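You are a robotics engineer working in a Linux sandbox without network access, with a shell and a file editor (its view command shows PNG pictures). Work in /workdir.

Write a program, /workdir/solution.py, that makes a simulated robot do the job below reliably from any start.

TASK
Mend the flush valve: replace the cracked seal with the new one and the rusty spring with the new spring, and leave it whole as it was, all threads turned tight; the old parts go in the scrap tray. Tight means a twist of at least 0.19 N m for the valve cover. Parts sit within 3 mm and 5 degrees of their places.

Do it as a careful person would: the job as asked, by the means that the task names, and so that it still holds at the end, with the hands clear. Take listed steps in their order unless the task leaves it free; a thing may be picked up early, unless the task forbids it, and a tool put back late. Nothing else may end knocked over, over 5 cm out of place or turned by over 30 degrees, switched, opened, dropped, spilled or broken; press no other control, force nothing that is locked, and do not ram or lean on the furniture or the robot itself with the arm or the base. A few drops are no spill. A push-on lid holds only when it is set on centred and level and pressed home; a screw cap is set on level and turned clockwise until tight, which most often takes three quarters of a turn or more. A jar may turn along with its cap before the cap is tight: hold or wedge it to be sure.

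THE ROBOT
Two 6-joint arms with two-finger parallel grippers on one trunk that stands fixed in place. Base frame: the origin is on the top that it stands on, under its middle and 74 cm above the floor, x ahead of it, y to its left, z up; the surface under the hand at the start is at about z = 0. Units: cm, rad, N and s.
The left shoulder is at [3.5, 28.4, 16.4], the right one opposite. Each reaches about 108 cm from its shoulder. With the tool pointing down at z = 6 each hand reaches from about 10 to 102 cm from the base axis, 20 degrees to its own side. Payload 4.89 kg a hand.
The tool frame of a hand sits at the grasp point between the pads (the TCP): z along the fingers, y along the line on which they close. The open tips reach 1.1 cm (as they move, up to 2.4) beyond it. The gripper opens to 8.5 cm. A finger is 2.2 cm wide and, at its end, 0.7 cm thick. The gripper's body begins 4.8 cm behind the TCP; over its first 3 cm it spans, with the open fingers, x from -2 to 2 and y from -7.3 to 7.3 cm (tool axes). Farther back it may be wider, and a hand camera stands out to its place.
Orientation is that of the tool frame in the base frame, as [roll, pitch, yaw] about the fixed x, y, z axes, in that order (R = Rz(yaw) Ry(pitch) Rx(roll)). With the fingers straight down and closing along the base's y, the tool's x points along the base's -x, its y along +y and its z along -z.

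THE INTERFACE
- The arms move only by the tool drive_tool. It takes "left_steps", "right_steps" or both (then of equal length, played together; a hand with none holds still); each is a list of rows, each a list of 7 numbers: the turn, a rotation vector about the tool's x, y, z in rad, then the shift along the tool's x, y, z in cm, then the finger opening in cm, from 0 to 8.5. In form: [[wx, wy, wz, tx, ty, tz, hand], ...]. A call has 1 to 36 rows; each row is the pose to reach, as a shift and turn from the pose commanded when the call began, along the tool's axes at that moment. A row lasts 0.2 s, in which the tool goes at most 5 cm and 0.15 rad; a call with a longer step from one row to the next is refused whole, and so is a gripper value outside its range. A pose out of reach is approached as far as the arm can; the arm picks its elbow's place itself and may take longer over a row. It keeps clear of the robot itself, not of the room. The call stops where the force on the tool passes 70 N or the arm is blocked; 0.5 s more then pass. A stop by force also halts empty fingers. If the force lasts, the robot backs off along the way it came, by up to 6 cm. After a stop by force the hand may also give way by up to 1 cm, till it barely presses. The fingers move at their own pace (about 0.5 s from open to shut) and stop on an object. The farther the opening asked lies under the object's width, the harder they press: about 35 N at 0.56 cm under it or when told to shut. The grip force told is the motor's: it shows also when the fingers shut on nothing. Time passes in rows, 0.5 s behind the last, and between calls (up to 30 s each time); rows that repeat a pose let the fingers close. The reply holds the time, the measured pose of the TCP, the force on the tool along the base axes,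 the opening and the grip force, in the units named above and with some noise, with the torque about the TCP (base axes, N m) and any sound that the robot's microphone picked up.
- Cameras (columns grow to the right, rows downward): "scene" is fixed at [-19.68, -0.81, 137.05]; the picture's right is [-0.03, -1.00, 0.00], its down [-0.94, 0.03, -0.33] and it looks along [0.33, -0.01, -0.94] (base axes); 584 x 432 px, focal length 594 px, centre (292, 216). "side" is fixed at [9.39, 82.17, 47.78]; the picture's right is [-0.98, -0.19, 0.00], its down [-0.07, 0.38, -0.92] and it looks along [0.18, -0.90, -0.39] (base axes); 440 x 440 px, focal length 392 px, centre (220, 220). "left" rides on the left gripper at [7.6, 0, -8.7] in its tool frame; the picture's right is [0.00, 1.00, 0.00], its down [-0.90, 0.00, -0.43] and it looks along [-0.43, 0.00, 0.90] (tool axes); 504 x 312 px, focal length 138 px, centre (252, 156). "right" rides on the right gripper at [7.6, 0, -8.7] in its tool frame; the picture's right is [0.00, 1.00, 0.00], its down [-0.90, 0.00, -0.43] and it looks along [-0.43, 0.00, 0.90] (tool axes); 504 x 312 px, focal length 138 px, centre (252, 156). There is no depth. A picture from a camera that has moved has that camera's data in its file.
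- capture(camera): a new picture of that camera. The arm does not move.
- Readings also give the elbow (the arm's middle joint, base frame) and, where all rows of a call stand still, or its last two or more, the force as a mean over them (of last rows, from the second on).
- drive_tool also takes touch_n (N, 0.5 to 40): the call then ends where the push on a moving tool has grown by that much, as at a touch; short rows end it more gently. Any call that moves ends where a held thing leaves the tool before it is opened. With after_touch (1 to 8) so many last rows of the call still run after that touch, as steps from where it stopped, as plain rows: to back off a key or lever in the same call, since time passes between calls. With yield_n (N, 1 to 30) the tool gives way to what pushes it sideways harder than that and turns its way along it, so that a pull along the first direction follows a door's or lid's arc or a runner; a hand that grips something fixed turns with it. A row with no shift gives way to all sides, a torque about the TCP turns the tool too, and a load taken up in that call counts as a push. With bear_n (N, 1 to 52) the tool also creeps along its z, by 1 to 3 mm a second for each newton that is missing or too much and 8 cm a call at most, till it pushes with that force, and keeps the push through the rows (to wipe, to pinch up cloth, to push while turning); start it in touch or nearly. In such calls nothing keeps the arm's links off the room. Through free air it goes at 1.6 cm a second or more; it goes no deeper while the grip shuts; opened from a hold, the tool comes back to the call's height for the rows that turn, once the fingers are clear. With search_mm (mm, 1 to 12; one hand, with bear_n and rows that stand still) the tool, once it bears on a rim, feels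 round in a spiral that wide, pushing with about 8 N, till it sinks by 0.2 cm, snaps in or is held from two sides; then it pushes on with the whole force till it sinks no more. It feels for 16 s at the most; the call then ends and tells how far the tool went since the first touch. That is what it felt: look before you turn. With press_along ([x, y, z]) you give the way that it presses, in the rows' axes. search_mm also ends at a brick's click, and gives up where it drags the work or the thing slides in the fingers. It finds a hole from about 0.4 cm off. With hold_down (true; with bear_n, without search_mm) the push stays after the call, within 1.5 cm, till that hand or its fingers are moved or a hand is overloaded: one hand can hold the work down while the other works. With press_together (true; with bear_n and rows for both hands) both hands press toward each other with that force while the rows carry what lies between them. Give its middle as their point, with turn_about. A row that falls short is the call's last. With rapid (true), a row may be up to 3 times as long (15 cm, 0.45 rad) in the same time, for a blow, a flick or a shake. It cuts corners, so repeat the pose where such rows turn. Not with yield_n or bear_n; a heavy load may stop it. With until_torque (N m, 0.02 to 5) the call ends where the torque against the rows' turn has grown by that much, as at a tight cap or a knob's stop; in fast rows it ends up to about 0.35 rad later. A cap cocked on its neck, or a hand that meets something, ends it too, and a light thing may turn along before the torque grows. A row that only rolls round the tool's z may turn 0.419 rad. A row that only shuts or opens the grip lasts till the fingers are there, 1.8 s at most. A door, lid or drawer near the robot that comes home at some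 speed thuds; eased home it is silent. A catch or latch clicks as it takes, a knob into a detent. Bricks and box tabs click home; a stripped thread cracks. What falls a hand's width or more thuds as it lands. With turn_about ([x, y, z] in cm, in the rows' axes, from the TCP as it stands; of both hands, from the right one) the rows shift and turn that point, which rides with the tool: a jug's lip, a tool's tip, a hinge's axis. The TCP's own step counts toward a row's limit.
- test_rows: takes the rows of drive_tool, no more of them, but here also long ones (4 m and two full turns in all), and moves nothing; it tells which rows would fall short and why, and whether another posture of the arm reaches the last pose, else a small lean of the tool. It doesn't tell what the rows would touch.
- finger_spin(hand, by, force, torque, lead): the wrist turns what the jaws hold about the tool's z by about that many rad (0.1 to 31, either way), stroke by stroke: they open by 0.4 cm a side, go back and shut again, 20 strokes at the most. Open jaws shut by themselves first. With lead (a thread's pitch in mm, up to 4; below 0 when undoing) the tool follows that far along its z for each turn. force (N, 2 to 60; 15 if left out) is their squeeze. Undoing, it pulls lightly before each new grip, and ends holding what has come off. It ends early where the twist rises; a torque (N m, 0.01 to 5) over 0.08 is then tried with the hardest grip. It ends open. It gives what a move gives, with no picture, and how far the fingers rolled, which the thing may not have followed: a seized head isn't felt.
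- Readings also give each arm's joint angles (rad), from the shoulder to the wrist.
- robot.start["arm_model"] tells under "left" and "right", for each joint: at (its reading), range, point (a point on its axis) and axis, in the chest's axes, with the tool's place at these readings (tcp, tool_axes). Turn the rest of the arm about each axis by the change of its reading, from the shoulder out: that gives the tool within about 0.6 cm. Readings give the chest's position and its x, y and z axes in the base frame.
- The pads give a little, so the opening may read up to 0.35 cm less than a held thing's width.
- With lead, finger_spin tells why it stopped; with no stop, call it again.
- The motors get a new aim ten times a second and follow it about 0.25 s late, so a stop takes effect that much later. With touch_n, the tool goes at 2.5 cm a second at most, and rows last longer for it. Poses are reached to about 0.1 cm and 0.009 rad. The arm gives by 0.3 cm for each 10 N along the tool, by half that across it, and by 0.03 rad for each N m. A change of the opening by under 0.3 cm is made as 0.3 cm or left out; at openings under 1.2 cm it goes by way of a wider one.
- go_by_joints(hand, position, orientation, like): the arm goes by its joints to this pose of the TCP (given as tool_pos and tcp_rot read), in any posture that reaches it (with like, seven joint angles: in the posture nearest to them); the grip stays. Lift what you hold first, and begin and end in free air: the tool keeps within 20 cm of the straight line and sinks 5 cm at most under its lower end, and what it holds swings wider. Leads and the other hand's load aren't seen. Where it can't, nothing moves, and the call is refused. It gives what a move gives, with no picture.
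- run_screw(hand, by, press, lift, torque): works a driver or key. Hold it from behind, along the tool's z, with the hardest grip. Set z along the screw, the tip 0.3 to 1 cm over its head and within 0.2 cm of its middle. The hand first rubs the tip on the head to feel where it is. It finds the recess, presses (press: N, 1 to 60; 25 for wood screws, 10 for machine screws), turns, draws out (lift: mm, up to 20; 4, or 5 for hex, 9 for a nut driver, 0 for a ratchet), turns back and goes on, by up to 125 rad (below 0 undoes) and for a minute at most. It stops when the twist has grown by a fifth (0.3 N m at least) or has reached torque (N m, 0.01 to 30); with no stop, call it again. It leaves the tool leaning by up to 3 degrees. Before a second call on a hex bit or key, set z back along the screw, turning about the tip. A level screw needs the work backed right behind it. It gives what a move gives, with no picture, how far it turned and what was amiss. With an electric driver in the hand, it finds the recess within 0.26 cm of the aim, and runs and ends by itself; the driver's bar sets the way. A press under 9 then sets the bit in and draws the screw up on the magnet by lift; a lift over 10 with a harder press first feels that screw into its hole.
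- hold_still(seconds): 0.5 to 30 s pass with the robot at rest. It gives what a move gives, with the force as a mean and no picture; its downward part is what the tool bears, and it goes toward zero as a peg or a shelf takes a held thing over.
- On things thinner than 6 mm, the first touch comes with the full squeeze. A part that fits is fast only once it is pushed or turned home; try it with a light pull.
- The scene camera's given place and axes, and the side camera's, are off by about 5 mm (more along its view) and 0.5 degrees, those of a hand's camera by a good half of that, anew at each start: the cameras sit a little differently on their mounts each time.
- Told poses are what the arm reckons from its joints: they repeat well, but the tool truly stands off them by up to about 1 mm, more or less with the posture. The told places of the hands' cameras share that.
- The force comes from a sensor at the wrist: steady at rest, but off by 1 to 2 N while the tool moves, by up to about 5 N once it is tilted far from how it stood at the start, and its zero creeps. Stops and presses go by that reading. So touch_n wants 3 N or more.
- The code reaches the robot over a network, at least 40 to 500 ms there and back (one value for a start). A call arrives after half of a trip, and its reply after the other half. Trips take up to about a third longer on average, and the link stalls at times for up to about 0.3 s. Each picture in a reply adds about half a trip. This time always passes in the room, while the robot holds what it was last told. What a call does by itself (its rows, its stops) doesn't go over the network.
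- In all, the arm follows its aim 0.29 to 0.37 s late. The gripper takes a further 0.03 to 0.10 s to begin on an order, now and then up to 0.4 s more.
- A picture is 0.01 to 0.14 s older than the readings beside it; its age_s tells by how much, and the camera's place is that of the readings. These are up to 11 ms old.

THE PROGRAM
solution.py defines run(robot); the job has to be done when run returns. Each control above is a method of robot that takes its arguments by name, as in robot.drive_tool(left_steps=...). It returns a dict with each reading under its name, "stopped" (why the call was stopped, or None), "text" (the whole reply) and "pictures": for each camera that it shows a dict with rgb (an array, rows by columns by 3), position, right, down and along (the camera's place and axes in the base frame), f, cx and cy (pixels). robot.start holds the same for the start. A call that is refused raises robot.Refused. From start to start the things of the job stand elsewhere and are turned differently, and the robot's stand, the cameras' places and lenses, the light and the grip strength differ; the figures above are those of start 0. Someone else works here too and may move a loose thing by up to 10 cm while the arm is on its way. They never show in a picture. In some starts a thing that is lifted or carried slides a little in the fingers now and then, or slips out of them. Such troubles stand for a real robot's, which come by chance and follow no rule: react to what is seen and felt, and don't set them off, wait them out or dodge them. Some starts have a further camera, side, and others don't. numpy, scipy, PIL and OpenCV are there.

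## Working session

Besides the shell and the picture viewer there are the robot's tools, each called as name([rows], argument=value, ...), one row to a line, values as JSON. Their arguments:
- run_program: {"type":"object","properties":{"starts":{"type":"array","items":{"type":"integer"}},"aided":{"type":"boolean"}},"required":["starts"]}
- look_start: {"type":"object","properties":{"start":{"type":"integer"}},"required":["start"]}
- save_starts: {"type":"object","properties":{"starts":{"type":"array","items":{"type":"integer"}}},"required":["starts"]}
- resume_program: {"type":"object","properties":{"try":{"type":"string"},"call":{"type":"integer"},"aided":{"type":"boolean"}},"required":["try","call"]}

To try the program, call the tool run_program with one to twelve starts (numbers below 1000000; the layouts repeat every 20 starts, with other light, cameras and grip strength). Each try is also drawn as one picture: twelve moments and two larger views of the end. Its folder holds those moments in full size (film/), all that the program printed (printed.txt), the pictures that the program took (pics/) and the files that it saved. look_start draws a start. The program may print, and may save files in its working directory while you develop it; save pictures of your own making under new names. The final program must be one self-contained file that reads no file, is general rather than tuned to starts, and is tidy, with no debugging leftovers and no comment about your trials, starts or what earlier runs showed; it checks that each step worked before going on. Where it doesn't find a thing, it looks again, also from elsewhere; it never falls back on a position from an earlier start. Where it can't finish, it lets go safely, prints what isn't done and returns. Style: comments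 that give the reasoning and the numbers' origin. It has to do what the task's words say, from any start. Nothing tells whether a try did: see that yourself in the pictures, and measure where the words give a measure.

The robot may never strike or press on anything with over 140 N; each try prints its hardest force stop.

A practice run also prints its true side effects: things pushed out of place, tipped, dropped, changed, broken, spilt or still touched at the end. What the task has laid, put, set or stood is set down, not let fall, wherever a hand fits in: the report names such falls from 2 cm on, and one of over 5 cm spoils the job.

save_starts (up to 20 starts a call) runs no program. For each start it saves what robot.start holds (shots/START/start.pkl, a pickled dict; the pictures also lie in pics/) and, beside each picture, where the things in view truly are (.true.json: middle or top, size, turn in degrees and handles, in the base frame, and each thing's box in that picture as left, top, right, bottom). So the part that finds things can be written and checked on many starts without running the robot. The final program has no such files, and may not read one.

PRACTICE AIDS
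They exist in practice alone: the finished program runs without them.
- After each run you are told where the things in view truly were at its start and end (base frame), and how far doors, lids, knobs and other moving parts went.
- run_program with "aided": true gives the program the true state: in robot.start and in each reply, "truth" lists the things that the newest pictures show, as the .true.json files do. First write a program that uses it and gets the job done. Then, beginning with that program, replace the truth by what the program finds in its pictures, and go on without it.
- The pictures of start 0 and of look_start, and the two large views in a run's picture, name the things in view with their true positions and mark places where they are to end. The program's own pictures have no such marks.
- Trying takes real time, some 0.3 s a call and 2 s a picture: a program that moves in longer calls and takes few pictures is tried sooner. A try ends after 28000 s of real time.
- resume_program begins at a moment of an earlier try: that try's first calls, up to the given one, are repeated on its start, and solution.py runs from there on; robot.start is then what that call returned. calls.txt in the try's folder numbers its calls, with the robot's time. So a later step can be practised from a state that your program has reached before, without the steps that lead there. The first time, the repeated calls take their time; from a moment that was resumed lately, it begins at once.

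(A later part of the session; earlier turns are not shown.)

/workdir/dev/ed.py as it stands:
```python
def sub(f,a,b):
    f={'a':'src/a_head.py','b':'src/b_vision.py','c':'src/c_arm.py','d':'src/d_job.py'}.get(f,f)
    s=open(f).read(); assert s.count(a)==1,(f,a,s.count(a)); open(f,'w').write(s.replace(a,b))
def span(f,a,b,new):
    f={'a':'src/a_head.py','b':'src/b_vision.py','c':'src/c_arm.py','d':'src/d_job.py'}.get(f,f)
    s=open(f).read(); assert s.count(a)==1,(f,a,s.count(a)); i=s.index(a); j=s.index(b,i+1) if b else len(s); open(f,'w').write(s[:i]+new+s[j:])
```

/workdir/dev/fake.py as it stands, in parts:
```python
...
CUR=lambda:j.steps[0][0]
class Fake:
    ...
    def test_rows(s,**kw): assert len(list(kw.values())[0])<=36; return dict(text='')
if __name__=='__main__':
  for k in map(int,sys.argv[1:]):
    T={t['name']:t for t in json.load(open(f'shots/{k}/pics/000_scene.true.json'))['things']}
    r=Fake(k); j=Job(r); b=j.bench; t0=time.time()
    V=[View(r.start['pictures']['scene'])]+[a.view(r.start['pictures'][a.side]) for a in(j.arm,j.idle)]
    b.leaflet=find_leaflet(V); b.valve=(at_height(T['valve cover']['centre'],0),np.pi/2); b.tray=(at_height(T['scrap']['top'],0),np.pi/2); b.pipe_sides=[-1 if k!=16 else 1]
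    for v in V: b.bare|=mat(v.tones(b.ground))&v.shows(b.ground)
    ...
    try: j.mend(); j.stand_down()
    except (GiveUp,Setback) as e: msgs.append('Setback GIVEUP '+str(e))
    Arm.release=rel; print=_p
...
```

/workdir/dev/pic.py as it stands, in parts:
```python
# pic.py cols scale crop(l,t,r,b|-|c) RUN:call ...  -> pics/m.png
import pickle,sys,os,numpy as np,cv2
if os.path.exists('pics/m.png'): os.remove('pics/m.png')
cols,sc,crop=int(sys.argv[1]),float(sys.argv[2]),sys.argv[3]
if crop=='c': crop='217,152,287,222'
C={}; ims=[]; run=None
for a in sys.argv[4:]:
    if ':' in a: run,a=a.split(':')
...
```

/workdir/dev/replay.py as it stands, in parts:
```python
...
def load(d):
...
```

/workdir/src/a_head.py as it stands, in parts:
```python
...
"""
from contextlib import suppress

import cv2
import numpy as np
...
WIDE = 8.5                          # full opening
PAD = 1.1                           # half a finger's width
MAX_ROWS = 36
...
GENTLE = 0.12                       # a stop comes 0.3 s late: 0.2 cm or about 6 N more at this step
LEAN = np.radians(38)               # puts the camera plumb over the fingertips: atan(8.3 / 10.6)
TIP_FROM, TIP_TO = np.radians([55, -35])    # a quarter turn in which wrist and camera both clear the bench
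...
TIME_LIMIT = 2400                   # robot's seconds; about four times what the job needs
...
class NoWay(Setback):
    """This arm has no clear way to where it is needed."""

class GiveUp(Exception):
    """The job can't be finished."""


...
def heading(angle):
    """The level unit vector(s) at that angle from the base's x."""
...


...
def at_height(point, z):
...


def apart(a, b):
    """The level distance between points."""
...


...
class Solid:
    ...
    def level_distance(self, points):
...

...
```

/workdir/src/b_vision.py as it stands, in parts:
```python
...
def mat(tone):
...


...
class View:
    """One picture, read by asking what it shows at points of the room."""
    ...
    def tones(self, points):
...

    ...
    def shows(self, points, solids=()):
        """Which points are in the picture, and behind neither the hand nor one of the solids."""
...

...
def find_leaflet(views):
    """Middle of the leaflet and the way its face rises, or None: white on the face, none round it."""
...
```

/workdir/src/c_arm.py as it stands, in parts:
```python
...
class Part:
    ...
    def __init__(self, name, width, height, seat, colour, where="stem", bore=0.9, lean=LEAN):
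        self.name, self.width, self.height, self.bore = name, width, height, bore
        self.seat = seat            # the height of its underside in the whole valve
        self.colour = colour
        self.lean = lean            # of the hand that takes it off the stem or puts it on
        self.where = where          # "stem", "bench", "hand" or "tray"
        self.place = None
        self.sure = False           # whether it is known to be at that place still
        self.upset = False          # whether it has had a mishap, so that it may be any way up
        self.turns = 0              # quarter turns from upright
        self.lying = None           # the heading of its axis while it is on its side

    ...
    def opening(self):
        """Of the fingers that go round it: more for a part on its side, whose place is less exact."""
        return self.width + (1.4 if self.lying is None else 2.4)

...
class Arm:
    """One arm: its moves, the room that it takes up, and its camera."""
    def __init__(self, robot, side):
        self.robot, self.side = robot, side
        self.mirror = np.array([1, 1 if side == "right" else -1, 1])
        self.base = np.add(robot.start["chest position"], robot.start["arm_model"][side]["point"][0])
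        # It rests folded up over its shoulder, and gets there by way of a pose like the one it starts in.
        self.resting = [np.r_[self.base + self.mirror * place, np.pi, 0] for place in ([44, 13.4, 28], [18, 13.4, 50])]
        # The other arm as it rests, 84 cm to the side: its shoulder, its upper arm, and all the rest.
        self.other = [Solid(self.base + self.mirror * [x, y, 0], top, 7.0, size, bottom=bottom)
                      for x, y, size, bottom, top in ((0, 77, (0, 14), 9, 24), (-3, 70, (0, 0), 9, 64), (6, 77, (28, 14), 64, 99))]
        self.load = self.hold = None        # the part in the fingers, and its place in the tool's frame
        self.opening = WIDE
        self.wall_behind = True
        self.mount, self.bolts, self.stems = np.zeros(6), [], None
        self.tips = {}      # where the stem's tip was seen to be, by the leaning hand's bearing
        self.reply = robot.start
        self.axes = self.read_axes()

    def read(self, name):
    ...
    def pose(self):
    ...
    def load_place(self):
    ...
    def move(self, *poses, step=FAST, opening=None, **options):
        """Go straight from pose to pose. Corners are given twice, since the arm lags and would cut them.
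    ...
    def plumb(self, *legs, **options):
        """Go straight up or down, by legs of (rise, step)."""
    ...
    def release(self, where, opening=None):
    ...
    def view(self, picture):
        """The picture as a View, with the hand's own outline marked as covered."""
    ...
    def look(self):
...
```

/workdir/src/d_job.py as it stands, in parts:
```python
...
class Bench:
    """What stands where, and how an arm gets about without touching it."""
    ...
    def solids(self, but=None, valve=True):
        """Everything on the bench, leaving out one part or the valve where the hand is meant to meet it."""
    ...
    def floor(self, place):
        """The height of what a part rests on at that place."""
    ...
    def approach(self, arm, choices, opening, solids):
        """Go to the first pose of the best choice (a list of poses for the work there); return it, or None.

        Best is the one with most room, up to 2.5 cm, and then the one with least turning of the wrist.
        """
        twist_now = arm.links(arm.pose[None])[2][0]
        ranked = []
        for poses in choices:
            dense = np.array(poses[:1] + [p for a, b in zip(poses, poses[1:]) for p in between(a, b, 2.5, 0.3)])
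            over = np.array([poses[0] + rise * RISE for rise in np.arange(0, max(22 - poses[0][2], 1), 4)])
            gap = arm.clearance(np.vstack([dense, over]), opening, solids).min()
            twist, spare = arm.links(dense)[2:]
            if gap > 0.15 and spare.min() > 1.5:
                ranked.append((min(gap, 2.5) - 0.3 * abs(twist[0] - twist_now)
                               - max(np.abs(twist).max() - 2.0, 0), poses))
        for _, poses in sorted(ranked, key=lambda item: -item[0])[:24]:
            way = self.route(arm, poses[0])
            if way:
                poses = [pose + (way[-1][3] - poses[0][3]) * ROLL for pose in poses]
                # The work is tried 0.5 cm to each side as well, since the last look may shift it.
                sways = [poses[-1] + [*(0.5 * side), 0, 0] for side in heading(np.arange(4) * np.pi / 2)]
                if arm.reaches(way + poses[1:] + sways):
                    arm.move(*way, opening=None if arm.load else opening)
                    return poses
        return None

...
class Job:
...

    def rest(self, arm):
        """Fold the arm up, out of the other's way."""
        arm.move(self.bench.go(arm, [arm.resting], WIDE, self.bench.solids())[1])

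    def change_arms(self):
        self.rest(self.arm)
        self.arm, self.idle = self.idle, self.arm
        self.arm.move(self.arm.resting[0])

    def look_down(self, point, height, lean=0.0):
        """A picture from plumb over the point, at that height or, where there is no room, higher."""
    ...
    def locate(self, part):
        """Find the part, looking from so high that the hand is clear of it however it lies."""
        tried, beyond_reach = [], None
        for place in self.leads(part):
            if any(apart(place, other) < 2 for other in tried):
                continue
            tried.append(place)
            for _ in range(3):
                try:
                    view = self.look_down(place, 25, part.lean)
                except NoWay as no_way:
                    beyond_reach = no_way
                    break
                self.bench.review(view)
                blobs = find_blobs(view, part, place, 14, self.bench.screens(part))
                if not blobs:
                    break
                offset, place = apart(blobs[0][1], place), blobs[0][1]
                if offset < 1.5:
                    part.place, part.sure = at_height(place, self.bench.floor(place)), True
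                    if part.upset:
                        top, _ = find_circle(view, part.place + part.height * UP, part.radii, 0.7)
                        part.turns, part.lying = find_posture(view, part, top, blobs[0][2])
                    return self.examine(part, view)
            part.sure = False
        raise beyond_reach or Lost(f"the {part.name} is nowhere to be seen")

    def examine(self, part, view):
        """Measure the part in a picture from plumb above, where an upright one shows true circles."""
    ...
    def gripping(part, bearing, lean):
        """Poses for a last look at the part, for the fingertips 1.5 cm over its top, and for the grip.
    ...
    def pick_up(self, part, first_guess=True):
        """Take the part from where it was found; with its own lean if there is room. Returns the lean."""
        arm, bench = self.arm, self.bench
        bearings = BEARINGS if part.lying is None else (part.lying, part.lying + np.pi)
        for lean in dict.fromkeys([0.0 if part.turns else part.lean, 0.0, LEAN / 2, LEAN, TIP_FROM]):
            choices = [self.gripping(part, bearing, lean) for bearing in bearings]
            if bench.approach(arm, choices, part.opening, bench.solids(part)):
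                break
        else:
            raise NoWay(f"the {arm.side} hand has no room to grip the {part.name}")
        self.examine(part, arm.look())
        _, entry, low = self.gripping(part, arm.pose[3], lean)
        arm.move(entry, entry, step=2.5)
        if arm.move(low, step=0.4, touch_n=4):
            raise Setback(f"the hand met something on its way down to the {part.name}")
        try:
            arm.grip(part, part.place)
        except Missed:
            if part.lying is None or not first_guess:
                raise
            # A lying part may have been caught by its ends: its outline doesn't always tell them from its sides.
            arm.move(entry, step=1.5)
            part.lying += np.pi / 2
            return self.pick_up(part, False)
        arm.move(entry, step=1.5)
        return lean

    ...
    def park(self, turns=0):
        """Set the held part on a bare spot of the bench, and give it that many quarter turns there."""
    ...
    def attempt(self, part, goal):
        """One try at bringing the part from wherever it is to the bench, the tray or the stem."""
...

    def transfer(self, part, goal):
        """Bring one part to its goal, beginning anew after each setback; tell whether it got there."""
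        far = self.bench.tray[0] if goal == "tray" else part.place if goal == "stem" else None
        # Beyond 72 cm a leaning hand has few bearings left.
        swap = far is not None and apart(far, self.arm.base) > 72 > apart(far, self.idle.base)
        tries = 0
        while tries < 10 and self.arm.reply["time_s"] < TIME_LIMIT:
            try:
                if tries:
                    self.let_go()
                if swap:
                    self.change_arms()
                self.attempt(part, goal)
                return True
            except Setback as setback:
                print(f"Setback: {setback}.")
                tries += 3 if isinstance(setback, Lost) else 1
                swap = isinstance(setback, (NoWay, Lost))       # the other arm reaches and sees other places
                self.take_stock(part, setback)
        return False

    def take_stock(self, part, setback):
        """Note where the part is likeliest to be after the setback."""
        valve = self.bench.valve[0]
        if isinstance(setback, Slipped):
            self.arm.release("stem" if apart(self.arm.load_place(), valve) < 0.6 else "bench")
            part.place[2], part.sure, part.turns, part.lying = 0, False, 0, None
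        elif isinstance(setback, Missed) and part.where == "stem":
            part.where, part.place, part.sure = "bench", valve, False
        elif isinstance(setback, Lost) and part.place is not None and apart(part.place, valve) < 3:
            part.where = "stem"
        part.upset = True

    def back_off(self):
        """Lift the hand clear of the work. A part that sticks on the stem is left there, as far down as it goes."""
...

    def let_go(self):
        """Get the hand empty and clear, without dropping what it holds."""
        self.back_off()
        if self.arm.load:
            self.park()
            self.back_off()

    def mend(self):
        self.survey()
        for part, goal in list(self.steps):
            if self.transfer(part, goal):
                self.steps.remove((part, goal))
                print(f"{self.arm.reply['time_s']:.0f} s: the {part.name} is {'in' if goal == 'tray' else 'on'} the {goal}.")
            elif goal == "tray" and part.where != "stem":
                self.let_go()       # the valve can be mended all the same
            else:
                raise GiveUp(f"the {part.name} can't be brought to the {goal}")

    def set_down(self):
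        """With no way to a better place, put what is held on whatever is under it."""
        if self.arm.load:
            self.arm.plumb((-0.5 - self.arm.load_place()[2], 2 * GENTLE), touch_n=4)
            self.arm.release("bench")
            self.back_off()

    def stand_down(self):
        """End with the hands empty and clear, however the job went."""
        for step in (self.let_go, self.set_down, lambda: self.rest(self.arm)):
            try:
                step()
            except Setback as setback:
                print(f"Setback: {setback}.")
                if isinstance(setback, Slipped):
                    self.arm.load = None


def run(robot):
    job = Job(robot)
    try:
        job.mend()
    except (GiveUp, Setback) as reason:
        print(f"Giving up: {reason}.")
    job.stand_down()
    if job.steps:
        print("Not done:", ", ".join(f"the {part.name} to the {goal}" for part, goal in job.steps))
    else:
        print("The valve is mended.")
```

```bash
cd /workdir && cat > /tmp/e.py <<'E'
exec(open('dev/ed.py').read())
sub('a','''class GiveUp(Exception):''','''class Crowded(NoWay):
    """The hand has no room to grip the part."""


class GiveUp(Exception):''')
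sub('d','''raise NoWay(f"the {arm.side} hand has no room to grip the {part.name}")''','''raise Crowded(f"the {arm.side} hand has no room to grip the {part.name}")''')
sub('c','''        self.wall_behind = True
''','''        self.wall_behind = True
        self.trail = []     # the ways that it has come, each a list of poses
''')
sub('d','''                    arm.move(*way, opening=None if arm.load else opening)
''','''                    arm.trail.append([np.r_[arm.pose[:3], way[0][3:]]] + way)
                    arm.move(*way, opening=None if arm.load else opening)
''')
span('d','''    def rest(self, arm):''','''    def change_arms''','''    def rest(self, arm):
        """Fold the arm up, out of the other's way. From a dead end it first goes back as it came."""
        while not (poses := self.bench.approach(arm, [arm.resting], WIDE, self.bench.solids())):
            if not arm.trail or apart(arm.trail[-1][-1], arm.pose) > 1:
                raise NoWay(f"the {arm.side} arm finds no way to its rest")
            arm.move(*arm.trail.pop()[-2::-1])
        arm.move(poses[1])

''')
span('d','''    def transfer(self''','''    def take_stock''','''    def make_room(self, part):
        """Move a neighbour away from a part that the hand can't get at; tell whether there was one."""
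        bench, span = self.bench, 15        # what the leaning hand covers
        others = [other for other in bench.parts
                  if other is not part and other.where == "bench" and other.sure and apart(other.place, part.place) < span]
        if others:
            other = min(others, key=lambda other: apart(other.place, part.place) - other.height)
            self.locate(other)
            self.pick_up(other)
            bench.bare[apart(bench.ground, part.place) < span] = False
            self.park()
        return bool(others)

    def transfer(self, part, goal):
        """Bring one part to its goal, beginning anew after each setback; tell whether it got there."""
        far = self.bench.tray[0] if goal == "tray" else part.place if goal == "stem" else None
        # Beyond 72 cm a leaning hand has few bearings left.
        swap = far is not None and apart(far, self.arm.base) > 72 > apart(far, self.idle.base)
        tries, crowded = 0, False
        while tries < 10 and self.arm.reply["time_s"] < TIME_LIMIT:
            try:
                if tries:
                    self.let_go()
                if swap and not (crowded and self.make_room(part)):
                    self.change_arms()
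                self.attempt(part, goal)
                return True
            except Setback as setback:
                print(f"Setback: {setback}.")
                tries += 3 if isinstance(setback, Lost) else 1
                swap = isinstance(setback, (NoWay, Lost))       # the other arm reaches and sees other places
                crowded = isinstance(setback, Crowded) and not crowded
                self.take_stock(self.arm.load or part, setback)
        return False

''')
span('d','''    def let_go(self):''','''    def mend(self)''','''    def let_go(self):
        """Get the hand empty and clear, without dropping what it holds."""
        arm = self.arm
        self.back_off()
        if not arm.load:
            return
        try:
            self.park()
        except NoWay:       # then it goes onto whatever is under it
            arm.plumb((-0.5 - arm.load_place()[2], 2 * GENTLE), touch_n=4)
            arm.release("stem" if apart(arm.load_place(), self.bench.valve[0]) < 0.6 else "bench")
        self.back_off()

''')
span('d','''    def set_down(self):''','''def run(robot)''','''    def stand_down(self):
        """End with the hands empty and clear, however the job went."""
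        for _ in range(3):
            try:
                self.let_go()
                self.rest(self.arm)
                return
            except Setback as setback:
                print(f"Setback: {setback}.")
                if isinstance(setback, Slipped):
                    self.arm.load = None


''')
E
python /tmp/e.py; cat > dev/fake2.py <<'E'
# Randomised dry runs: parts are moved by up to 10 cm, places are noisy.
import sys
exec(open('dev/fake.py').read().split("if __name__")[0])
import builtins,traceback
cv2.setNumThreads(1)
Arm.learn=lambda *a:None
Job.survey=lambda s:s.rest(s.idle); Job.examine=lambda *a:None; Job.fit_cover=lambda s:s.arm.release('stem')
Job.gauge=None
og=Arm.grip
def grip(s,p,pl):
    global CUR; CUR=lambda:p; og(s,p,pl)
Arm.grip=grip
def loc(s,p):
    b=s.bench
    if p.name in moved:
        moved.remove(p.name)
        for _ in range(100):
            q=p.place+heading(rng.uniform(0,6.3))*rng.uniform(4,10)
            if min(x.level_distance(q) for x in b.solids(p))>p.width/2+0.3: msgs.append(f'M {p.name[:9]} {np.round(q[:2]).astype(int)}'); p.place=q; break
    s.look_down(p.place,25,p.lean); p.place[2]=b.floor(p.place); b.bare|=BARE
Job.locate=loc
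find_circle=lambda v,g,*a:(g+np.r_[rng.normal(0,0.05,2),0],1)
cache={}
for seed in range(int(sys.argv[1]),int(sys.argv[2])):
    k=seed%20; rng=np.random.default_rng(seed)
    T={t['name']:t for t in json.load(open(f'shots/{k}/pics/000_scene.true.json'))['things']}
    r=Fake(k); j=Job(r); b=j.bench; t0=time.time()
    V=[View(r.start['pictures']['scene'])]+[a.view(r.start['pictures'][a.side]) for a in(j.arm,j.idle)]
    if k not in cache: cache[k]=find_leaflet(V)
    N=lambda s:np.r_[rng.normal(0,s,2),0]
    b.leaflet=cache[k] and (cache[k][0]+N(0.7),cache[k][1]); b.valve=(at_height(T['valve cover']['centre'],0)+N(0.1),np.pi/2); b.tray=(at_height(T['scrap']['top'],0)+N(0.5),np.pi/2); b.pipe_sides=[-1 if k!=16 else 1]
    for v in V: b.bare|=mat(v.tones(b.ground))&v.shows(b.ground)
    BARE=b.bare.copy()
    for p in(j.new_seal,j.new_spring): p.place=at_height(T[p.name]['centre'],0)+N(0.15); p.sure=True
    for a in(j.arm,j.idle): a.stems=(b.valve[0],)*2
    j.arm.wall_behind=j.idle.wall_behind=not b.leaflet or b.leaflet[0][0]<6
    if k==16: j.arm,j.idle=j.idle,j.arm
    Arm.look=lambda s:V[0]; Bench.review=lambda *a:None; find_rectangle=lambda *a:b.tray
    moved=[p.name for p in b.parts if rng.random()<0.4 and seed>=20]
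    msgs=[]; print=lambda *a:msgs.append(str(a[0]))
    try: j.mend(); j.stand_down()
    except (GiveUp,Setback) as e: msgs.append('Setback GIVEUP '+str(e))
    except Exception: msgs.append('Setback '+traceback.format_exc())
    print=builtins.print
    bad=[i for i,m in enumerate(msgs) if 'Setback' in m]
    print(seed,len(j.steps),'t',round(r.o['time_s']),'cpu',round(time.time()-t0),[m.replace('Setback: the ','') for i,m in enumerate(msgs) if i in bad or (m[:2]=='M ' and i+1 in bad)][:7],flush=True)
E
(timeout 560 python dev/fake2.py 0 40 > /tmp/f0.txt 2>&1 &); timeout 560 python dev/fake2.py 40 80 > /tmp/f1.txt 2>&1; sleep 3; cat /tmp/f0.txt /tmp/f1.txt | grep -v "\[\]"; cat /tmp/f0.txt /tmp/f1.txt | wc -l
```

```text
12 0 t 433 cpu 2 ["left arm can't look where it should."]
22 0 t 459 cpu 2 ['M new sprin [ 32 -39]', 'right hand has no room to grip the new spring.']
34 4 t 476 cpu 4 ['M new sprin [13  2]', 'left hand has no room to grip the new spring.', 'right hand has no room to grip the new spring.', 'left hand has no room to grip the new spring.', 'right hand has no room to grip the new spring.', 'left hand has no room to grip the new spring.', 'right hand has no room to grip the new spring.']
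52 0 t 437 cpu 2 ["left arm can't look where it should."]
56 0 t 439 cpu 3 ['M new sprin [15  8]', 'left hand has no room to grip the new spring.', 'left hand has no room to grip the new spring.']
63 0 t 487 cpu 3 ['M new seal [ 17 -19]', 'right hand has no room to grip the new seal.', 'right hand has no room to grip the new seal.']
72 0 t 436 cpu 2 ["left arm can't look where it should."]
80
```

```bash
cd /workdir && cat > /tmp/e.py <<'E'
exec(open('dev/ed.py').read())
sub('d','''                except NoWay as no_way:
                    beyond_reach = no_way
                    break
''','''                except NoWay as no_way:
                    if part.sure and not part.upset:    # the other arm is tried before any search
                        raise
                    beyond_reach = no_way
                    break
''')
sub('c','''        self.turns = 0              # quarter''','''        self.slack = 1.4            # of the open fingers round it
        self.turns = 0              # quarter''')
sub('c','''self.width + (1.4 if self.lying is None else 2.4)''','''self.width + self.slack * (1 if self.lying is None else 1.7)''')
span('d','''        for lean in dict.fromkeys([0.0 if part.turns''','''        self.examine(part, arm.look())''','''        leans = dict.fromkeys([0.0 if part.turns else part.lean, 0.0, LEAN / 2, LEAN, TIP_FROM])
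        for part.slack, lean in product((SLACK, SLACK / 2), leans):
            choices = [self.gripping(part, bearing, lean) for bearing in bearings]
            if bench.approach(arm, choices, part.opening, bench.solids(part)):
                break
        else:
            raise Crowded(f"the {arm.side} hand has no room to grip the {part.name}")
''')
sub('d','''        arm.move(entry, step=1.5)
        return lean
''','''        arm.move(entry, step=1.5)
        part.slack = SLACK
        return lean
''')
sub('c','self.slack = 1.4            #','self.slack = SLACK          #')
sub('a','''PAD = 1.1  ''','''SLACK = 1.4                         # of open fingers round a part: a side gets thrice the error of a look
PAD = 1.1  ''')
sub('a','''from contextlib import suppress
''','''from contextlib import suppress
from itertools import product
''')
E
python /tmp/e.py; (timeout 560 python dev/fake2.py 80 170 > /tmp/f0.txt 2>&1 &); timeout 100 python dev/fake2.py 34 35;  timeout 460 python dev/fake2.py 170 260 > /tmp/f1.txt 2>&1; sleep 3; cat /tmp/f0.txt /tmp/f1.txt | grep -v "\[\]" | cut -c1-260; cat /tmp/f0.txt /tmp/f1.txt | wc -l
```

```text
34 0 t 426 cpu 2 []
85 7 t 378 cpu 7 ['M new seal [12  0]', 'right hand has no room to grip the new seal.', 'left hand has no room to grip the new seal.', 'right hand has no room to grip the new seal.', 'left hand has no room to grip the new seal.', 'right hand has no room to gri
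112 0 t 432 cpu 2 ["left arm can't look where it should."]
119 0 t 437 cpu 3 ['M new sprin [ 23 -31]', 'right hand has no room to grip the new spring.']
132 0 t 452 cpu 3 ['M new seal [  3 -23]', "left arm can't look where it should.", 'M spring re [18 11]', 'right hand has no room to grip the spring retainer.']
134 0 t 458 cpu 4 ['M piston [ 10 -23]', "left arm can't look where it should.", 'M new sprin [11  3]', 'right hand has no room to grip the new spring.']
152 0 t 434 cpu 3 ["left arm can't look where it should."]
156 4 t 435 cpu 7 ['M new sprin [ 6 10]', 'left hand has no room to grip the new spring.', 'right hand has no room to grip the new spring.', 'left hand has no room to grip the new spring.', 'right hand has no room to grip the new spring.', 'left hand has no ro
172 0 t 435 cpu 2 ["left arm can't look where it should."]
192 0 t 427 cpu 3 ["left arm can't look where it should."]
196 0 t 447 cpu 3 ['M new sprin [15  7]', 'left hand has no room to grip the new spring.']
212 0 t 441 cpu 3 ["left arm can't look where it should."]
232 0 t 430 cpu 2 ["left arm can't look where it should."]
235 0 t 458 cpu 3 ['M strainer [15 13]', 'left hand has no room to grip the strainer.', 'left hand has no room to grip the strainer.']
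249 0 t 486 cpu 4 ['M new seal [ 44 -14]', 'right hand has no room to grip the new seal.', 'right hand has no room to grip the new seal.']
252 0 t 432 cpu 3 ["left arm can't look where it should."]
179
```

```bash
cd /workdir && cat src/*.py dev/wrap.py > solution.py && python -c "import ast;ast.parse(open('solution.py').read())"
```

```text
(no output)
```

run_program(starts=[40,44,30,43,47,48,51,52,53,56,57,58], aided=true)

```text
start 40: the program ran to its end; ended at 569 s after 322 calls; force stops 0; side effects: none; picture: runs/020_start40/film.png
truly, at the start (base frame, cm): new seal middle [9.9, -20.9, 0.5], turned 164.0 degrees; new spring middle [16.2, -30.9, 1.0], turned -36.0 degrees; valve cover middle [19.3, 0.0, 11.5], turned -90.0 degrees; push button middle [19.3, 0.0, 17.6], turned -90.0 degrees; scrap top [22.8, 27.0, 0.4], turned -90.0 degrees; leaflet middle [44.5, -13.8, 13.3], turned -108.0 degrees
truly, at the end (base frame, cm): new spring middle [19.3, 0.0, 13.0], turned -7.0 degrees; valve cover middle [19.3, 0.0, 11.5], turned 106.0 degrees; push button middle [19.3, 0.0, 17.6], turned -75.0 degrees; cracked seal middle [22.7, 29.0, 0.9], turned 116.0 degrees; rusty spring middle [22.7, 23.4, 1.4], turned -123.0 degrees; scrap top [22.8, 27.0, 0.4], turned -90.0 degrees
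real 598 cpu 8 ['[322] The valve is mended.']

start 44: the program ran to its end; ended at 638 s after 320 calls; force stops 0; side effects: none; picture: runs/020_start44/film.png
truly, at the start (base frame, cm): new seal middle [20.3, -23.4, 0.5], turned 17.0 degrees; new spring middle [24.5, -14.3, 1.0], turned 16.0 degrees; valve cover middle [19.3, 0.0, 11.5], turned -90.0 degrees; push button middle [19.3, 0.0, 17.6], turned -90.0 degrees; scrap top [22.8, 27.0, 0.4], turned -90.0 degrees; leaflet middle [50.6, 12.2, 13.3], turned -74.0 degrees
truly, at the end (base frame, cm): new seal middle [19.3, 0.0, 9.0], turned 165.0 degrees; new spring middle [19.5, 0.0, 13.0], turned 74.0 degrees; valve cover middle [19.3, 0.0, 11.5], turned 118.0 degrees; push button middle [19.3, 0.0, 17.6], turned -91.0 degrees; cracked seal middle [22.5, 29.3, 0.9], turned 119.0 degrees; rusty spring middle [22.5, 23.4, 1.4], turned -122.0 degrees; scrap top [22.8, 27.0, 0.4], turned -90.0 degrees
real 642 cpu 8 ['[320] The valve is mended.']

start 30: the program ran to its end; ended at 695 s after 411 calls; force stops 0; side effects: none; picture: runs/020_start30/film.png
truly, at the start (base frame, cm): new seal middle [13.3, -15.0, 0.5], turned -151.0 degrees; new spring middle [30.6, -9.6, 1.0], turned -150.0 degrees; valve cover middle [24.3, -5.0, 11.5], turned -90.0 degrees; push button middle [24.3, -5.0, 17.6], turned -90.0 degrees; scrap top [27.8, 22.0, 0.4], turned -90.0 degrees; leaflet middle [57.9, -3.1, 13.3], turned -83.0 degrees
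truly, at the end (base frame, cm): new seal middle [24.3, -4.9, 9.0], turned -19.0 degrees; new spring middle [24.3, -4.9, 13.0], turned -1.0 degrees; valve cover middle [24.3, -5.0, 11.5], turned 96.0 degrees; push button middle [24.3, -5.0, 17.6], turned -40.0 degrees; cracked seal middle [27.5, 23.0, 0.9], turned -179.0 degrees; rusty spring middle [27.5, 18.4, 1.4], turned -134.0 degrees; scrap top [27.8, 22.0, 0.4], turned -90.0 degrees
real 692 cpu 9 ['[411] The valve is mended.']

start 43: the program ran to its end; ended at 559 s after 318 calls; force stops 0; side effects: none; picture: runs/020_start43/film.png
truly, at the start (base frame, cm): new seal middle [22.9, -21.9, 0.5], turned -173.0 degrees; new spring middle [28.3, -28.7, 1.0], turned 45.0 degrees; valve cover middle [19.3, -10.0, 11.5], turned -90.0 degrees; push button middle [19.3, -10.0, 17.6], turned -90.0 degrees; scrap top [22.8, 17.0, 0.4], turned -90.0 degrees; leaflet middle [48.9, -9.9, 13.3], turned -84.0 degrees
truly, at the end (base frame, cm): new seal middle [19.4, -10.0, 9.0], turned 23.0 degrees; new spring middle [19.4, -10.0, 13.0], turned 146.0 degrees; valve cover middle [19.3, -10.0, 11.5], turned 96.0 degrees; push button middle [19.3, -10.0, 17.6], turned -105.0 degrees; cracked seal middle [22.8, 17.8, 0.9], turned 135.0 degrees; rusty spring middle [22.8, 13.3, 1.4], turned 169.0 degrees; scrap top [22.8, 17.0, 0.4], turned -90.0 degrees
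real 590 cpu 8 ['[318] The valve is mended.']

start 47: the program ran to its end; ended at 622 s after 316 calls; force stops 0; side effects: none; picture: runs/020_start47/film.png
truly, at the start (base frame, cm): new seal middle [21.3, -20.4, 0.5], turned 22.0 degrees; new spring middle [28.8, -28.7, 1.0], turned -166.0 degrees; valve cover middle [24.3, -10.0, 11.5], turned -90.0 degrees; push button middle [24.3, -10.0, 17.6], turned -90.0 degrees; scrap top [27.8, 17.0, 0.4], turned -90.0 degrees; leaflet middle [60.0, -6.4, 13.3], turned -105.0 degrees
truly, at the end (base frame, cm): new seal middle [24.3, -9.9, 9.0], turned -127.0 degrees; new spring middle [24.5, -10.0, 13.0], turned -60.0 degrees; valve cover middle [24.3, -10.0, 11.5], turned 99.0 degrees; push button middle [24.3, -10.0, 17.6], turned -76.0 degrees; cracked seal middle [28.0, 17.5, 0.9], turned -164.0 degrees; rusty spring middle [28.0, 13.0, 1.4], turned -165.0 degrees; scrap top [27.8, 17.0, 0.4], turned -90.0 degrees
real 640 cpu 8 ['[316] The valve is mended.']

start 48: the program ran to its end; ended at 765 s after 458 calls; force stops 0; side effects: none; picture: runs/020_start48/film.png
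truly, at the start (base frame, cm): new seal middle [21.5, -12.4, 0.5], turned 113.0 degrees; new spring middle [9.0, -7.3, 1.0], turned -109.0 degrees; valve cover middle [19.3, 0.0, 11.5], turned -90.0 degrees; push button middle [19.3, 0.0, 17.6], turned -90.0 degrees; scrap top [22.8, 27.0, 0.4], turned -90.0 degrees; leaflet middle [58.3, 11.0, 13.3], turned -96.0 degrees
truly, at the end (base frame, cm): new seal middle [19.3, 0.0, 9.0], turned -80.0 degrees; piston middle [19.3, 0.0, 10.2], turned -89.0 degrees; strainer middle [19.2, 0.0, 11.5], turned -90.0 degrees; new spring middle [19.4, 0.0, 13.0], turned -95.0 degrees; spring retainer middle [19.3, 0.0, 14.5], turned -118.0 degrees; valve cover middle [19.3, 0.0, 11.5], turned 77.0 degrees; push button middle [19.3, 0.0, 17.6], turned -121.0 degrees; cracked seal middle [22.5, 28.0, 0.9], turned -165.0 degrees; rusty spring middle [22.6, 23.3, 1.4], turned -104.0 degrees; scrap top [22.8, 27.0, 0.4], turned -90.0 degrees
real 790 cpu 15 ['[458] The valve is mended.']

start 51: the program ran to its end; ended at 569 s after 320 calls; force stops 0; side effects: none; picture: runs/020_start51/film.png
truly, at the start (base frame, cm): new seal middle [23.5, -20.5, 0.5], turned 176.0 degrees; new spring middle [30.8, -15.6, 1.0], turned 157.0 degrees; valve cover middle [24.3, -5.0, 11.5], turned -90.0 degrees; push button middle [24.3, -5.0, 17.6], turned -90.0 degrees; scrap top [27.8, 22.0, 0.4], turned -90.0 degrees; leaflet middle [59.2, 8.3, 13.3], turned -100.0 degrees
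truly, at the end (base frame, cm): new seal middle [24.3, -5.0, 9.0], turned -65.0 degrees; new spring middle [24.5, -4.9, 13.0], turned -83.0 degrees; valve cover middle [24.3, -5.0, 11.5], turned 96.0 degrees; push button middle [24.3, -5.0, 17.6], turned -91.0 degrees; cracked seal middle [27.8, 23.0, 0.9], turned -180.0 degrees; rusty spring middle [27.7, 18.5, 1.4], turned -135.0 degrees; scrap top [27.8, 22.0, 0.4], turned -90.0 degrees
real 567 cpu 8 ['[320] The valve is mended.']

start 52: the program ran to its end; ended at 767 s after 611 calls; force stops 0; side effects: none; picture: runs/020_start52/film.png
truly, at the start (base frame, cm): new seal middle [9.3, -26.6, 0.5], turned 174.0 degrees; new spring middle [44.4, -13.5, 1.0], turned -155.0 degrees; valve cover middle [24.3, 5.0, 11.5], turned -90.0 degrees; push button middle [24.3, 5.0, 17.6], turned -90.0 degrees; scrap top [27.8, 32.0, 0.4], turned -90.0 degrees; leaflet middle [50.0, 17.5, 13.3], turned -89.0 degrees; scrap tray middle [27.8, 32.0, 1.5], turned -90.0 degrees
truly, at the end (base frame, cm): new seal middle [12.9, -34.8, 0.5], turned 166.0 degrees; piston middle [16.2, -8.0, 0.7], turned 29.0 degrees; strainer middle [29.2, 17.9, 0.6], turned -2.0 degrees; new spring middle [44.4, -13.5, 1.0], turned -155.0 degrees; spring retainer middle [20.1, 18.1, 0.5], turned -120.0 degrees; valve cover middle [32.0, -20.1, 4.2], turned 78.0 degrees; push button middle [24.0, -9.0, 1.2], turned -90.0 degrees; cracked seal middle [28.0, 31.3, 0.9], turned -47.0 degrees; rusty spring middle [28.0, 36.0, 1.4], turned -47.0 degrees; scrap top [27.8, 32.0, 0.4], turned -90.0 degrees
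real 698 cpu 20 ['[611] Not done: the new seal to the stem, the piston to the stem, the strainer to the stem, the new spring to the stem, the spring retainer to the stem, the valve cover to the stem, the push button to the stem']

start 53: the program ran to its end; ended at 548 s after 317 calls; force stops 0; side effects: none; picture: runs/020_start53/film.png
truly, at the start (base frame, cm): new seal middle [19.6, -25.0, 0.5], turned 27.0 degrees; new spring middle [26.4, -33.4, 1.0], turned 118.0 degrees; valve cover middle [19.3, -10.0, 11.5], turned -90.0 degrees; push button middle [19.3, -10.0, 17.6], turned -90.0 degrees; scrap top [22.8, 17.0, 0.4], turned -90.0 degrees; leaflet middle [51.7, -7.2, 13.3], turned -93.0 degrees
truly, at the end (base frame, cm): new seal middle [19.3, -10.0, 9.0], turned -139.0 degrees; new spring middle [19.3, -9.9, 13.0], turned -152.0 degrees; valve cover middle [19.3, -10.0, 11.5], turned 97.0 degrees; push button middle [19.3, -10.0, 17.6], turned -90.0 degrees; cracked seal middle [22.7, 17.8, 0.9], turned 135.0 degrees; rusty spring middle [22.8, 13.2, 1.4], turned 179.0 degrees; scrap top [22.8, 17.0, 0.4], turned -90.0 degrees
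real 597 cpu 8 ['[317] The valve is mended.']

start 56: the program ran to its end; ended at 694 s after 315 calls; force stops 0; side effects: none; picture: runs/020_start56/film.png
truly, at the start (base frame, cm): new seal middle [25.6, 21.9, 0.5], turned -78.0 degrees; new spring middle [10.5, 8.3, 1.0], turned 60.0 degrees; valve cover middle [25.7, 5.0, 11.5], turned 90.0 degrees; push button middle [25.7, 5.0, 17.6], turned 90.0 degrees; scrap top [22.2, -22.0, 0.4], turned 90.0 degrees
truly, at the end (base frame, cm): new seal middle [25.7, 4.9, 9.0], turned -64.0 degrees; new spring middle [25.7, 5.0, 13.0], turned 106.0 degrees; valve cover middle [25.7, 5.0, 11.5], turned -88.0 degrees; push button middle [25.7, 5.0, 17.6], turned 90.0 degrees; cracked seal middle [22.2, -24.5, 0.9], turned 60.0 degrees; rusty spring middle [21.8, -19.1, 1.4], turned -76.0 degrees; scrap top [22.2, -22.0, 0.4], turned 90.0 degrees
real 635 cpu 8 ['[315] The valve is mended.']

start 57: the program ran to its end; ended at 663 s after 353 calls; force stops 0; side effects: none; picture: runs/020_start57/film.png
truly, at the start (base frame, cm): new seal middle [18.2, -14.9, 0.5], turned 16.0 degrees; new spring middle [24.8, -10.5, 1.0], turned 25.0 degrees; valve cover middle [24.3, 0.0, 11.5], turned -90.0 degrees; push button middle [24.3, 0.0, 17.6], turned -90.0 degrees; scrap top [27.8, 27.0, 0.4], turned -90.0 degrees; leaflet middle [54.0, -12.1, 13.3], turned -87.0 degrees
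truly, at the end (base frame, cm): new spring middle [24.5, 0.0, 13.0], turned -6.0 degrees; valve cover middle [24.3, 0.0, 11.5], turned 63.0 degrees; push button middle [24.3, 0.0, 17.6], turned -75.0 degrees; cracked seal middle [28.0, 25.3, 0.9], turned -59.0 degrees; rusty spring middle [28.0, 31.0, 1.4], turned -46.0 degrees; scrap top [27.8, 27.0, 0.4], turned -90.0 degrees
real 660 cpu 9 ['[353] The valve is mended.']

start 58: the program ran to its end; ended at 639 s after 317 calls; force stops 0; side effects: none; picture: runs/020_start58/film.png
truly, at the start (base frame, cm): new seal middle [25.6, -45.2, 0.5], turned -71.0 degrees; new spring middle [33.6, -19.9, 1.0], turned -167.0 degrees; valve cover middle [24.3, -15.0, 11.5], turned -90.0 degrees; push button middle [24.3, -15.0, 17.6], turned -90.0 degrees; scrap top [27.8, 12.0, 0.4], turned -90.0 degrees; leaflet middle [52.6, -21.5, 13.3], turned -106.0 degrees
truly, at the end (base frame, cm): new seal middle [24.3, -14.9, 9.0], turned 108.0 degrees; new spring middle [24.3, -14.9, 13.0], turned 72.0 degrees; valve cover middle [24.3, -15.0, 11.5], turned 93.0 degrees; push button middle [24.3, -15.0, 17.6], turned -90.0 degrees; cracked seal middle [27.8, 14.3, 0.9], turned -162.0 degrees; rusty spring middle [28.1, 7.9, 1.4], turned -164.0 degrees; scrap top [27.8, 12.0, 0.4], turned -90.0 degrees
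real 642 cpu 8 ['[317] The valve is mended.']
```

```bash
cd /workdir; grep -H "Setback\|DROP\|Giving\|Error" runs/020_start*/log.txt | sed 's/runs.020_//;s/.log.txt//' | cut -c1-150; python dev/show.py 020_start52 132 215 "new seal" | grep -v settle | cut -c1-170 | head -50
```

```text
start30:[30] Setback: the push button has slipped out of the fingers.
start30:[149] Setback: the new seal isn't where it was.
start30:[382] Setback: stopped in row 1 (right hand): the held thing left the tool; the commanded pose is now the measured one.
start48:[312] Setback: the right arm can't look where it should.
start52:[152] Setback: the left arm can't look where it should.
start52:[168] Setback: the new seal isn't where it was.
start52:[261] Setback: the right hand has no room to grip the new seal.
start52:[316] Setback: the left arm can't look where it should.
start52:[429] Setback: the new seal is nowhere to be seen.
start52:[484] Setback: the left arm can't look where it should.
start52:[589] Setback: the right arm can't look where it should.
start52:[607] Setback: the left hand has no room to grip the new seal.
start52:[607] Giving up: the new seal can't be brought to the stem.
start57:[316] Setback: the fingers shut to 0.0 cm, so they haven't got the push button.
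132 262s lower_onto/plumb touch_n=3.5 (16.66 -8.15 2.67) y2.88 F(0.7 1.5 0.7) T(-0.21 0.05 0.14) g 3.64 23.2 STOP row 16 (left hand): touch  new seal(9.3 -26.6 0.5)174
133 264s release/set_fingers  (16.66 -8.15 2.67) y2.88 F(0.8 2.0 0.3) T(-0.26 0.06 0.16) g 4.96 0.0   new seal(9.3 -26.6 0.5)174
135 269s approach/move  (24.03 4.64 21.81) y0.78 F(-1.0 0.4 1.2) T(-0.13 0.01 -0.10) g 5.28 0.0   new seal(9.3 -26.6 0.5)174
137 capture left attempt/take_off/grip_on_stem/look new seal(9.3 -26.6 0.5)174
138 276s grip_on_stem/move touch_n=6 (24.05 4.60 11.06) y0.79 F(-0.8 0.3 2.3) T(-0.17 0.10 -0.08) g 5.28 0.0   new seal(9.3 -26.6 0.5)174
139 278s grip/set_fingers  (24.00 4.65 11.07) y0.78 F(-1.3 0.8 1.7) T(-0.16 0.03 -0.11) g 3.8 23.1   new seal(9.3 -26.6 0.5)174
140 283s take_off/plumb touch_n=15 (24.02 4.68 21.67) y0.78 F(-0.6 0.0 0.9) T(-0.07 0.03 -0.07) g 3.8 23.8   new seal(9.3 -26.6 0.5)174
142 287s approach/move  (22.68 23.33 14.52) y1.05 F(-0.3 0.9 2.0) T(-0.28 0.11 -0.09) g 3.8 23.6   new seal(9.3 -26.6 0.5)174
144 capture left attempt/scrap/find_tray/look new seal(9.3 -26.6 0.5)174
146 292s approach/move  (27.95 30.83 6.54) y1.57 F(-0.9 2.0 1.7) T(-0.42 -0.07 -0.10) g 3.8 22.9   new seal(9.3 -26.6 0.5)174
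147 296s lower_onto/plumb touch_n=3.5 (28.05 30.83 2.96) y1.57 F(-0.9 2.0 2.3) T(-0.42 -0.07 -0.13) g 3.8 23.8 STOP row 15 (left hand): touch  new seal(9.3 -26.6 0.5)174
148 297s release/set_fingers  (28.05 30.84 2.96) y1.57 F(-0.9 2.2 2.0) T(-0.44 -0.06 -0.12) g 4.8 0.0   new seal(9.3 -26.6 0.5)174
150 300s approach/move  (27.93 31.85 13.47) y1.57 F(-0.8 1.4 1.6) T(-0.31 -0.06 -0.10) g 8.52 0.2   new seal(9.3 -26.6 0.5)174
152 capture left attempt/scrap/find_tray/look_down/look new seal(9.3 -26.6 0.5)174
153 303s back_off/move  (27.93 31.85 13.47) y1.57 F(-0.9 1.5 1.8) T(-0.33 -0.07 -0.10) g 8.52 0.1   new seal(9.3 -26.6 0.5)174
155 309s approach/move  (50.02 28.71 44.41) y-3.14 F(-0.5 0.2 0.2) T(-0.03 -0.05 0.01) g 8.52 0.1   new seal(9.3 -26.6 0.5)174
156 311s rest/move  (24.04 28.51 66.45) y3.14 F(-0.1 -0.1 0.0) T(0.01 0.01 -0.01) g 8.52 0.2   new seal(9.3 -26.6 0.5)174
157 314s change_arms/move  (50.00 -28.62 44.33) y3.14 F(-0.1 -0.2 0.1) T(-0.01 -0.03 0.04) g 8.48 0.1   new seal(9.3 -26.6 0.5)174
160 319s approach/move  (9.71 -26.12 13.58) y-2.62 F(-1.3 1.7 -0.2) T(-0.16 -0.18 0.21) g 8.48 0.0   new seal(9.3 -26.6 0.5)174
162 capture right attempt/fetch/locate/look_down/look new seal(9.3 -26.6 0.5)174
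166 324s approach/move  (11.02 -24.77 5.15) y-2.35 F(-0.7 1.5 0.9) T(-0.07 -0.18 0.15) g 5.2 0.1   new seal(9.9 -27.9 0.5)174
168 capture right attempt/fetch/pick_up/look new seal(12.9 -34.8 0.5)166
169 327s back_off/move  (10.98 -24.83 8.03) y-2.35 F(-0.8 1.8 0.2) T(-0.16 -0.13 0.17) g 5.2 0.0   new seal(12.9 -34.8 0.5)166
171 330s approach/move  (9.63 -26.10 13.35) y-2.35 F(-0.3 1.6 0.3) T(-0.12 -0.09 0.13) g 8.48 0.1   new seal(12.9 -34.8 0.5)166
173 capture right attempt/fetch/locate/look_down/look new seal(12.9 -34.8 0.5)166
185 338s approach/move  (19.16 -31.12 28.35) y-2.62 F(-0.4 0.2 0.0) T(-0.06 -0.07 0.01) g 8.48 0.1   new seal(12.9 -34.8 0.5)166
187 capture right attempt/fetch/locate/look_down/look new seal(12.9 -34.8 0.5)166
195 345s approach/move  (14.80 -34.67 21.48) y-2.36 F(-0.8 1.4 0.9) T(-0.08 -0.18 0.14) g 8.48 0.0   new seal(12.9 -34.8 0.5)166
197 capture right attempt/fetch/locate/look_down/look new seal(12.9 -34.8 0.5)166
199 349s approach/move  (19.22 -31.09 25.27) y-2.62 F(-0.5 -0.2 -0.1) T(0.00 -0.07 0.02) g 8.48 0.0   new seal(12.9 -34.8 0.5)166
201 capture right attempt/fetch/locate/leads/look_down/look new seal(12.9 -34.8 0.5)166
209 356s approach/move  (14.79 -34.63 21.44) y-2.36 F(-0.9 1.4 0.9) T(-0.07 -0.19 0.18) g 8.48 0.1   new seal(12.9 -34.8 0.5)166
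211 capture right attempt/fetch/locate/look_down/look new seal(12.9 -34.8 0.5)166
```

View /workdir/runs/020_start52/film.png

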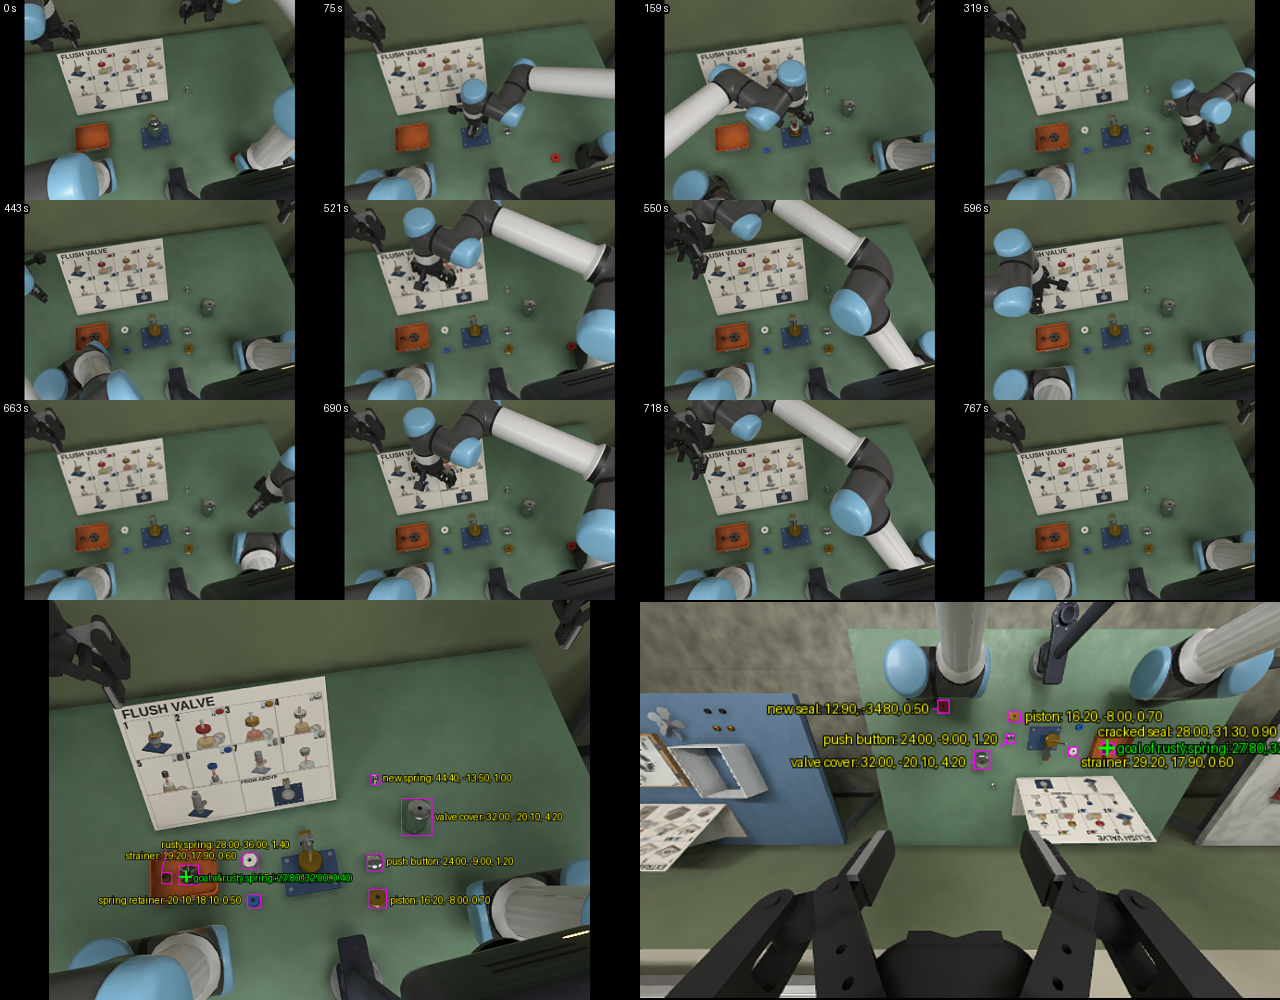

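```bash
cd /workdir && grep "sees the new seal" runs/020_start52/log.txt; python - <<'E'
import pickle,re
s,L=pickle.load(open('/workdir/runs/020_start52/log.pkl','rb'))
print(s['arm_model']['right']['point'][:2])
for k,e in list(enumerate(L,1))[173:196]:
    if e['n']=='test_rows': print(k,len(list(e['kw'].values())[0]),[v[:130] for q,v in e['o'].items() if 'short' in q])
E
python dev/pic.py 2 1.2 - 020_start52:173 187 197 201
```

```text
[162]   sees the new seal at [  9.13 -26.63], doubt 0.13 clear 0.80 0 None
[257]   sees the new seal at [ 12.93 -34.79], doubt 0.67 clear 0.49 1 -0.03882554545998573
[602]   sees the new seal at [ 12.95 -34.79], doubt 1.03 clear 0.70 0 None
[[6.0, -42.0, 0.0], [2.7, -28.6, 0.0]]
174 7 ["row 2, 3, 4, 5, 6, 7 (row 2: the arm would meet the robot's body; short by 7.3 cm and 0.0 rad; no clear posture reaches the last p"]
175 7 ["row 2, 3, 4, 5, 6, 7 (row 2: the arm would meet the robot's body; short by 7.0 cm and 0.192 rad; no clear posture reaches the last"]
176 7 ["row 2, 3, 4, 5, 6, 7 (row 2: the arm would meet the robot's body; short by 7.6 cm and 0.227 rad; no clear posture reaches the last"]
177 7 ["row 2, 3, 4, 5, 6, 7 (row 2: the arm would meet the robot's body; short by 6.3 cm and 0.384 rad; no clear posture reaches the last"]
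178 7 ["row 2, 3, 4, 5, 6, 7 (row 2: the arm would meet the robot's body; short by 7.9 cm and 0.454 rad; no clear posture reaches the last"]
179 7 ["row 2, 3, 4, 5, 6, 7 (row 2: the arm would meet the robot's body; short by 4.4 cm and 0.0 rad; no clear posture reaches the last p"]
180 7 ["row 6, 7 (row 6: the arm would meet the robot's body; short by 0.4 cm and 0.0 rad; no clear posture reaches the last pose from her"]
181 7 ["row 2, 3, 4, 5, 6, 7 (row 2: the arm would meet the robot's body; short by 5.5 cm and 0.157 rad; no clear posture reaches the last"]
182 7 ["row 2, 3, 4, 5, 6, 7 (row 2: the arm would meet the robot's body; short by 1.1 cm and 0.07 rad; no clear posture reaches the last "]
183 7 ["row 2, 3, 4, 5, 6, 7 (row 2: the arm would meet the robot's body; short by 6.2 cm and 0.349 rad; no clear posture reaches the last"]
184 8 []
188 8 ["row 4, 5, 6, 7, 8 (row 4: the arm would meet the robot's body; short by 6.4 cm and 0.0 rad; no clear posture reaches the last pose"]
189 8 ["row 4, 5, 6, 7, 8 (row 4: the arm would meet the robot's body; short by 6.5 cm and 0.0 rad; no clear posture reaches the last pose"]
190 8 ["row 4, 5, 6, 7, 8 (row 4: the arm would meet the robot's body; short by 8.2 cm and 0.0 rad; no clear posture reaches the last pose"]
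191 8 ["row 4, 5, 6, 7, 8 (row 4: the arm would meet the robot's body; short by 9.8 cm and 0.0 rad; no clear posture reaches the last pose"]
192 8 ["row 4, 5, 6, 7, 8 (row 4: the arm would meet the robot's body; short by 8.8 cm and 0.0 rad; no clear posture reaches the last pose"]
193 8 ["row 4, 5, 6, 7, 8 (row 4: the arm would meet the robot's body; short by 11.2 cm and 0.0 rad; no clear posture reaches the last pos"]
194 8 []
(748, 1210, 3)
```

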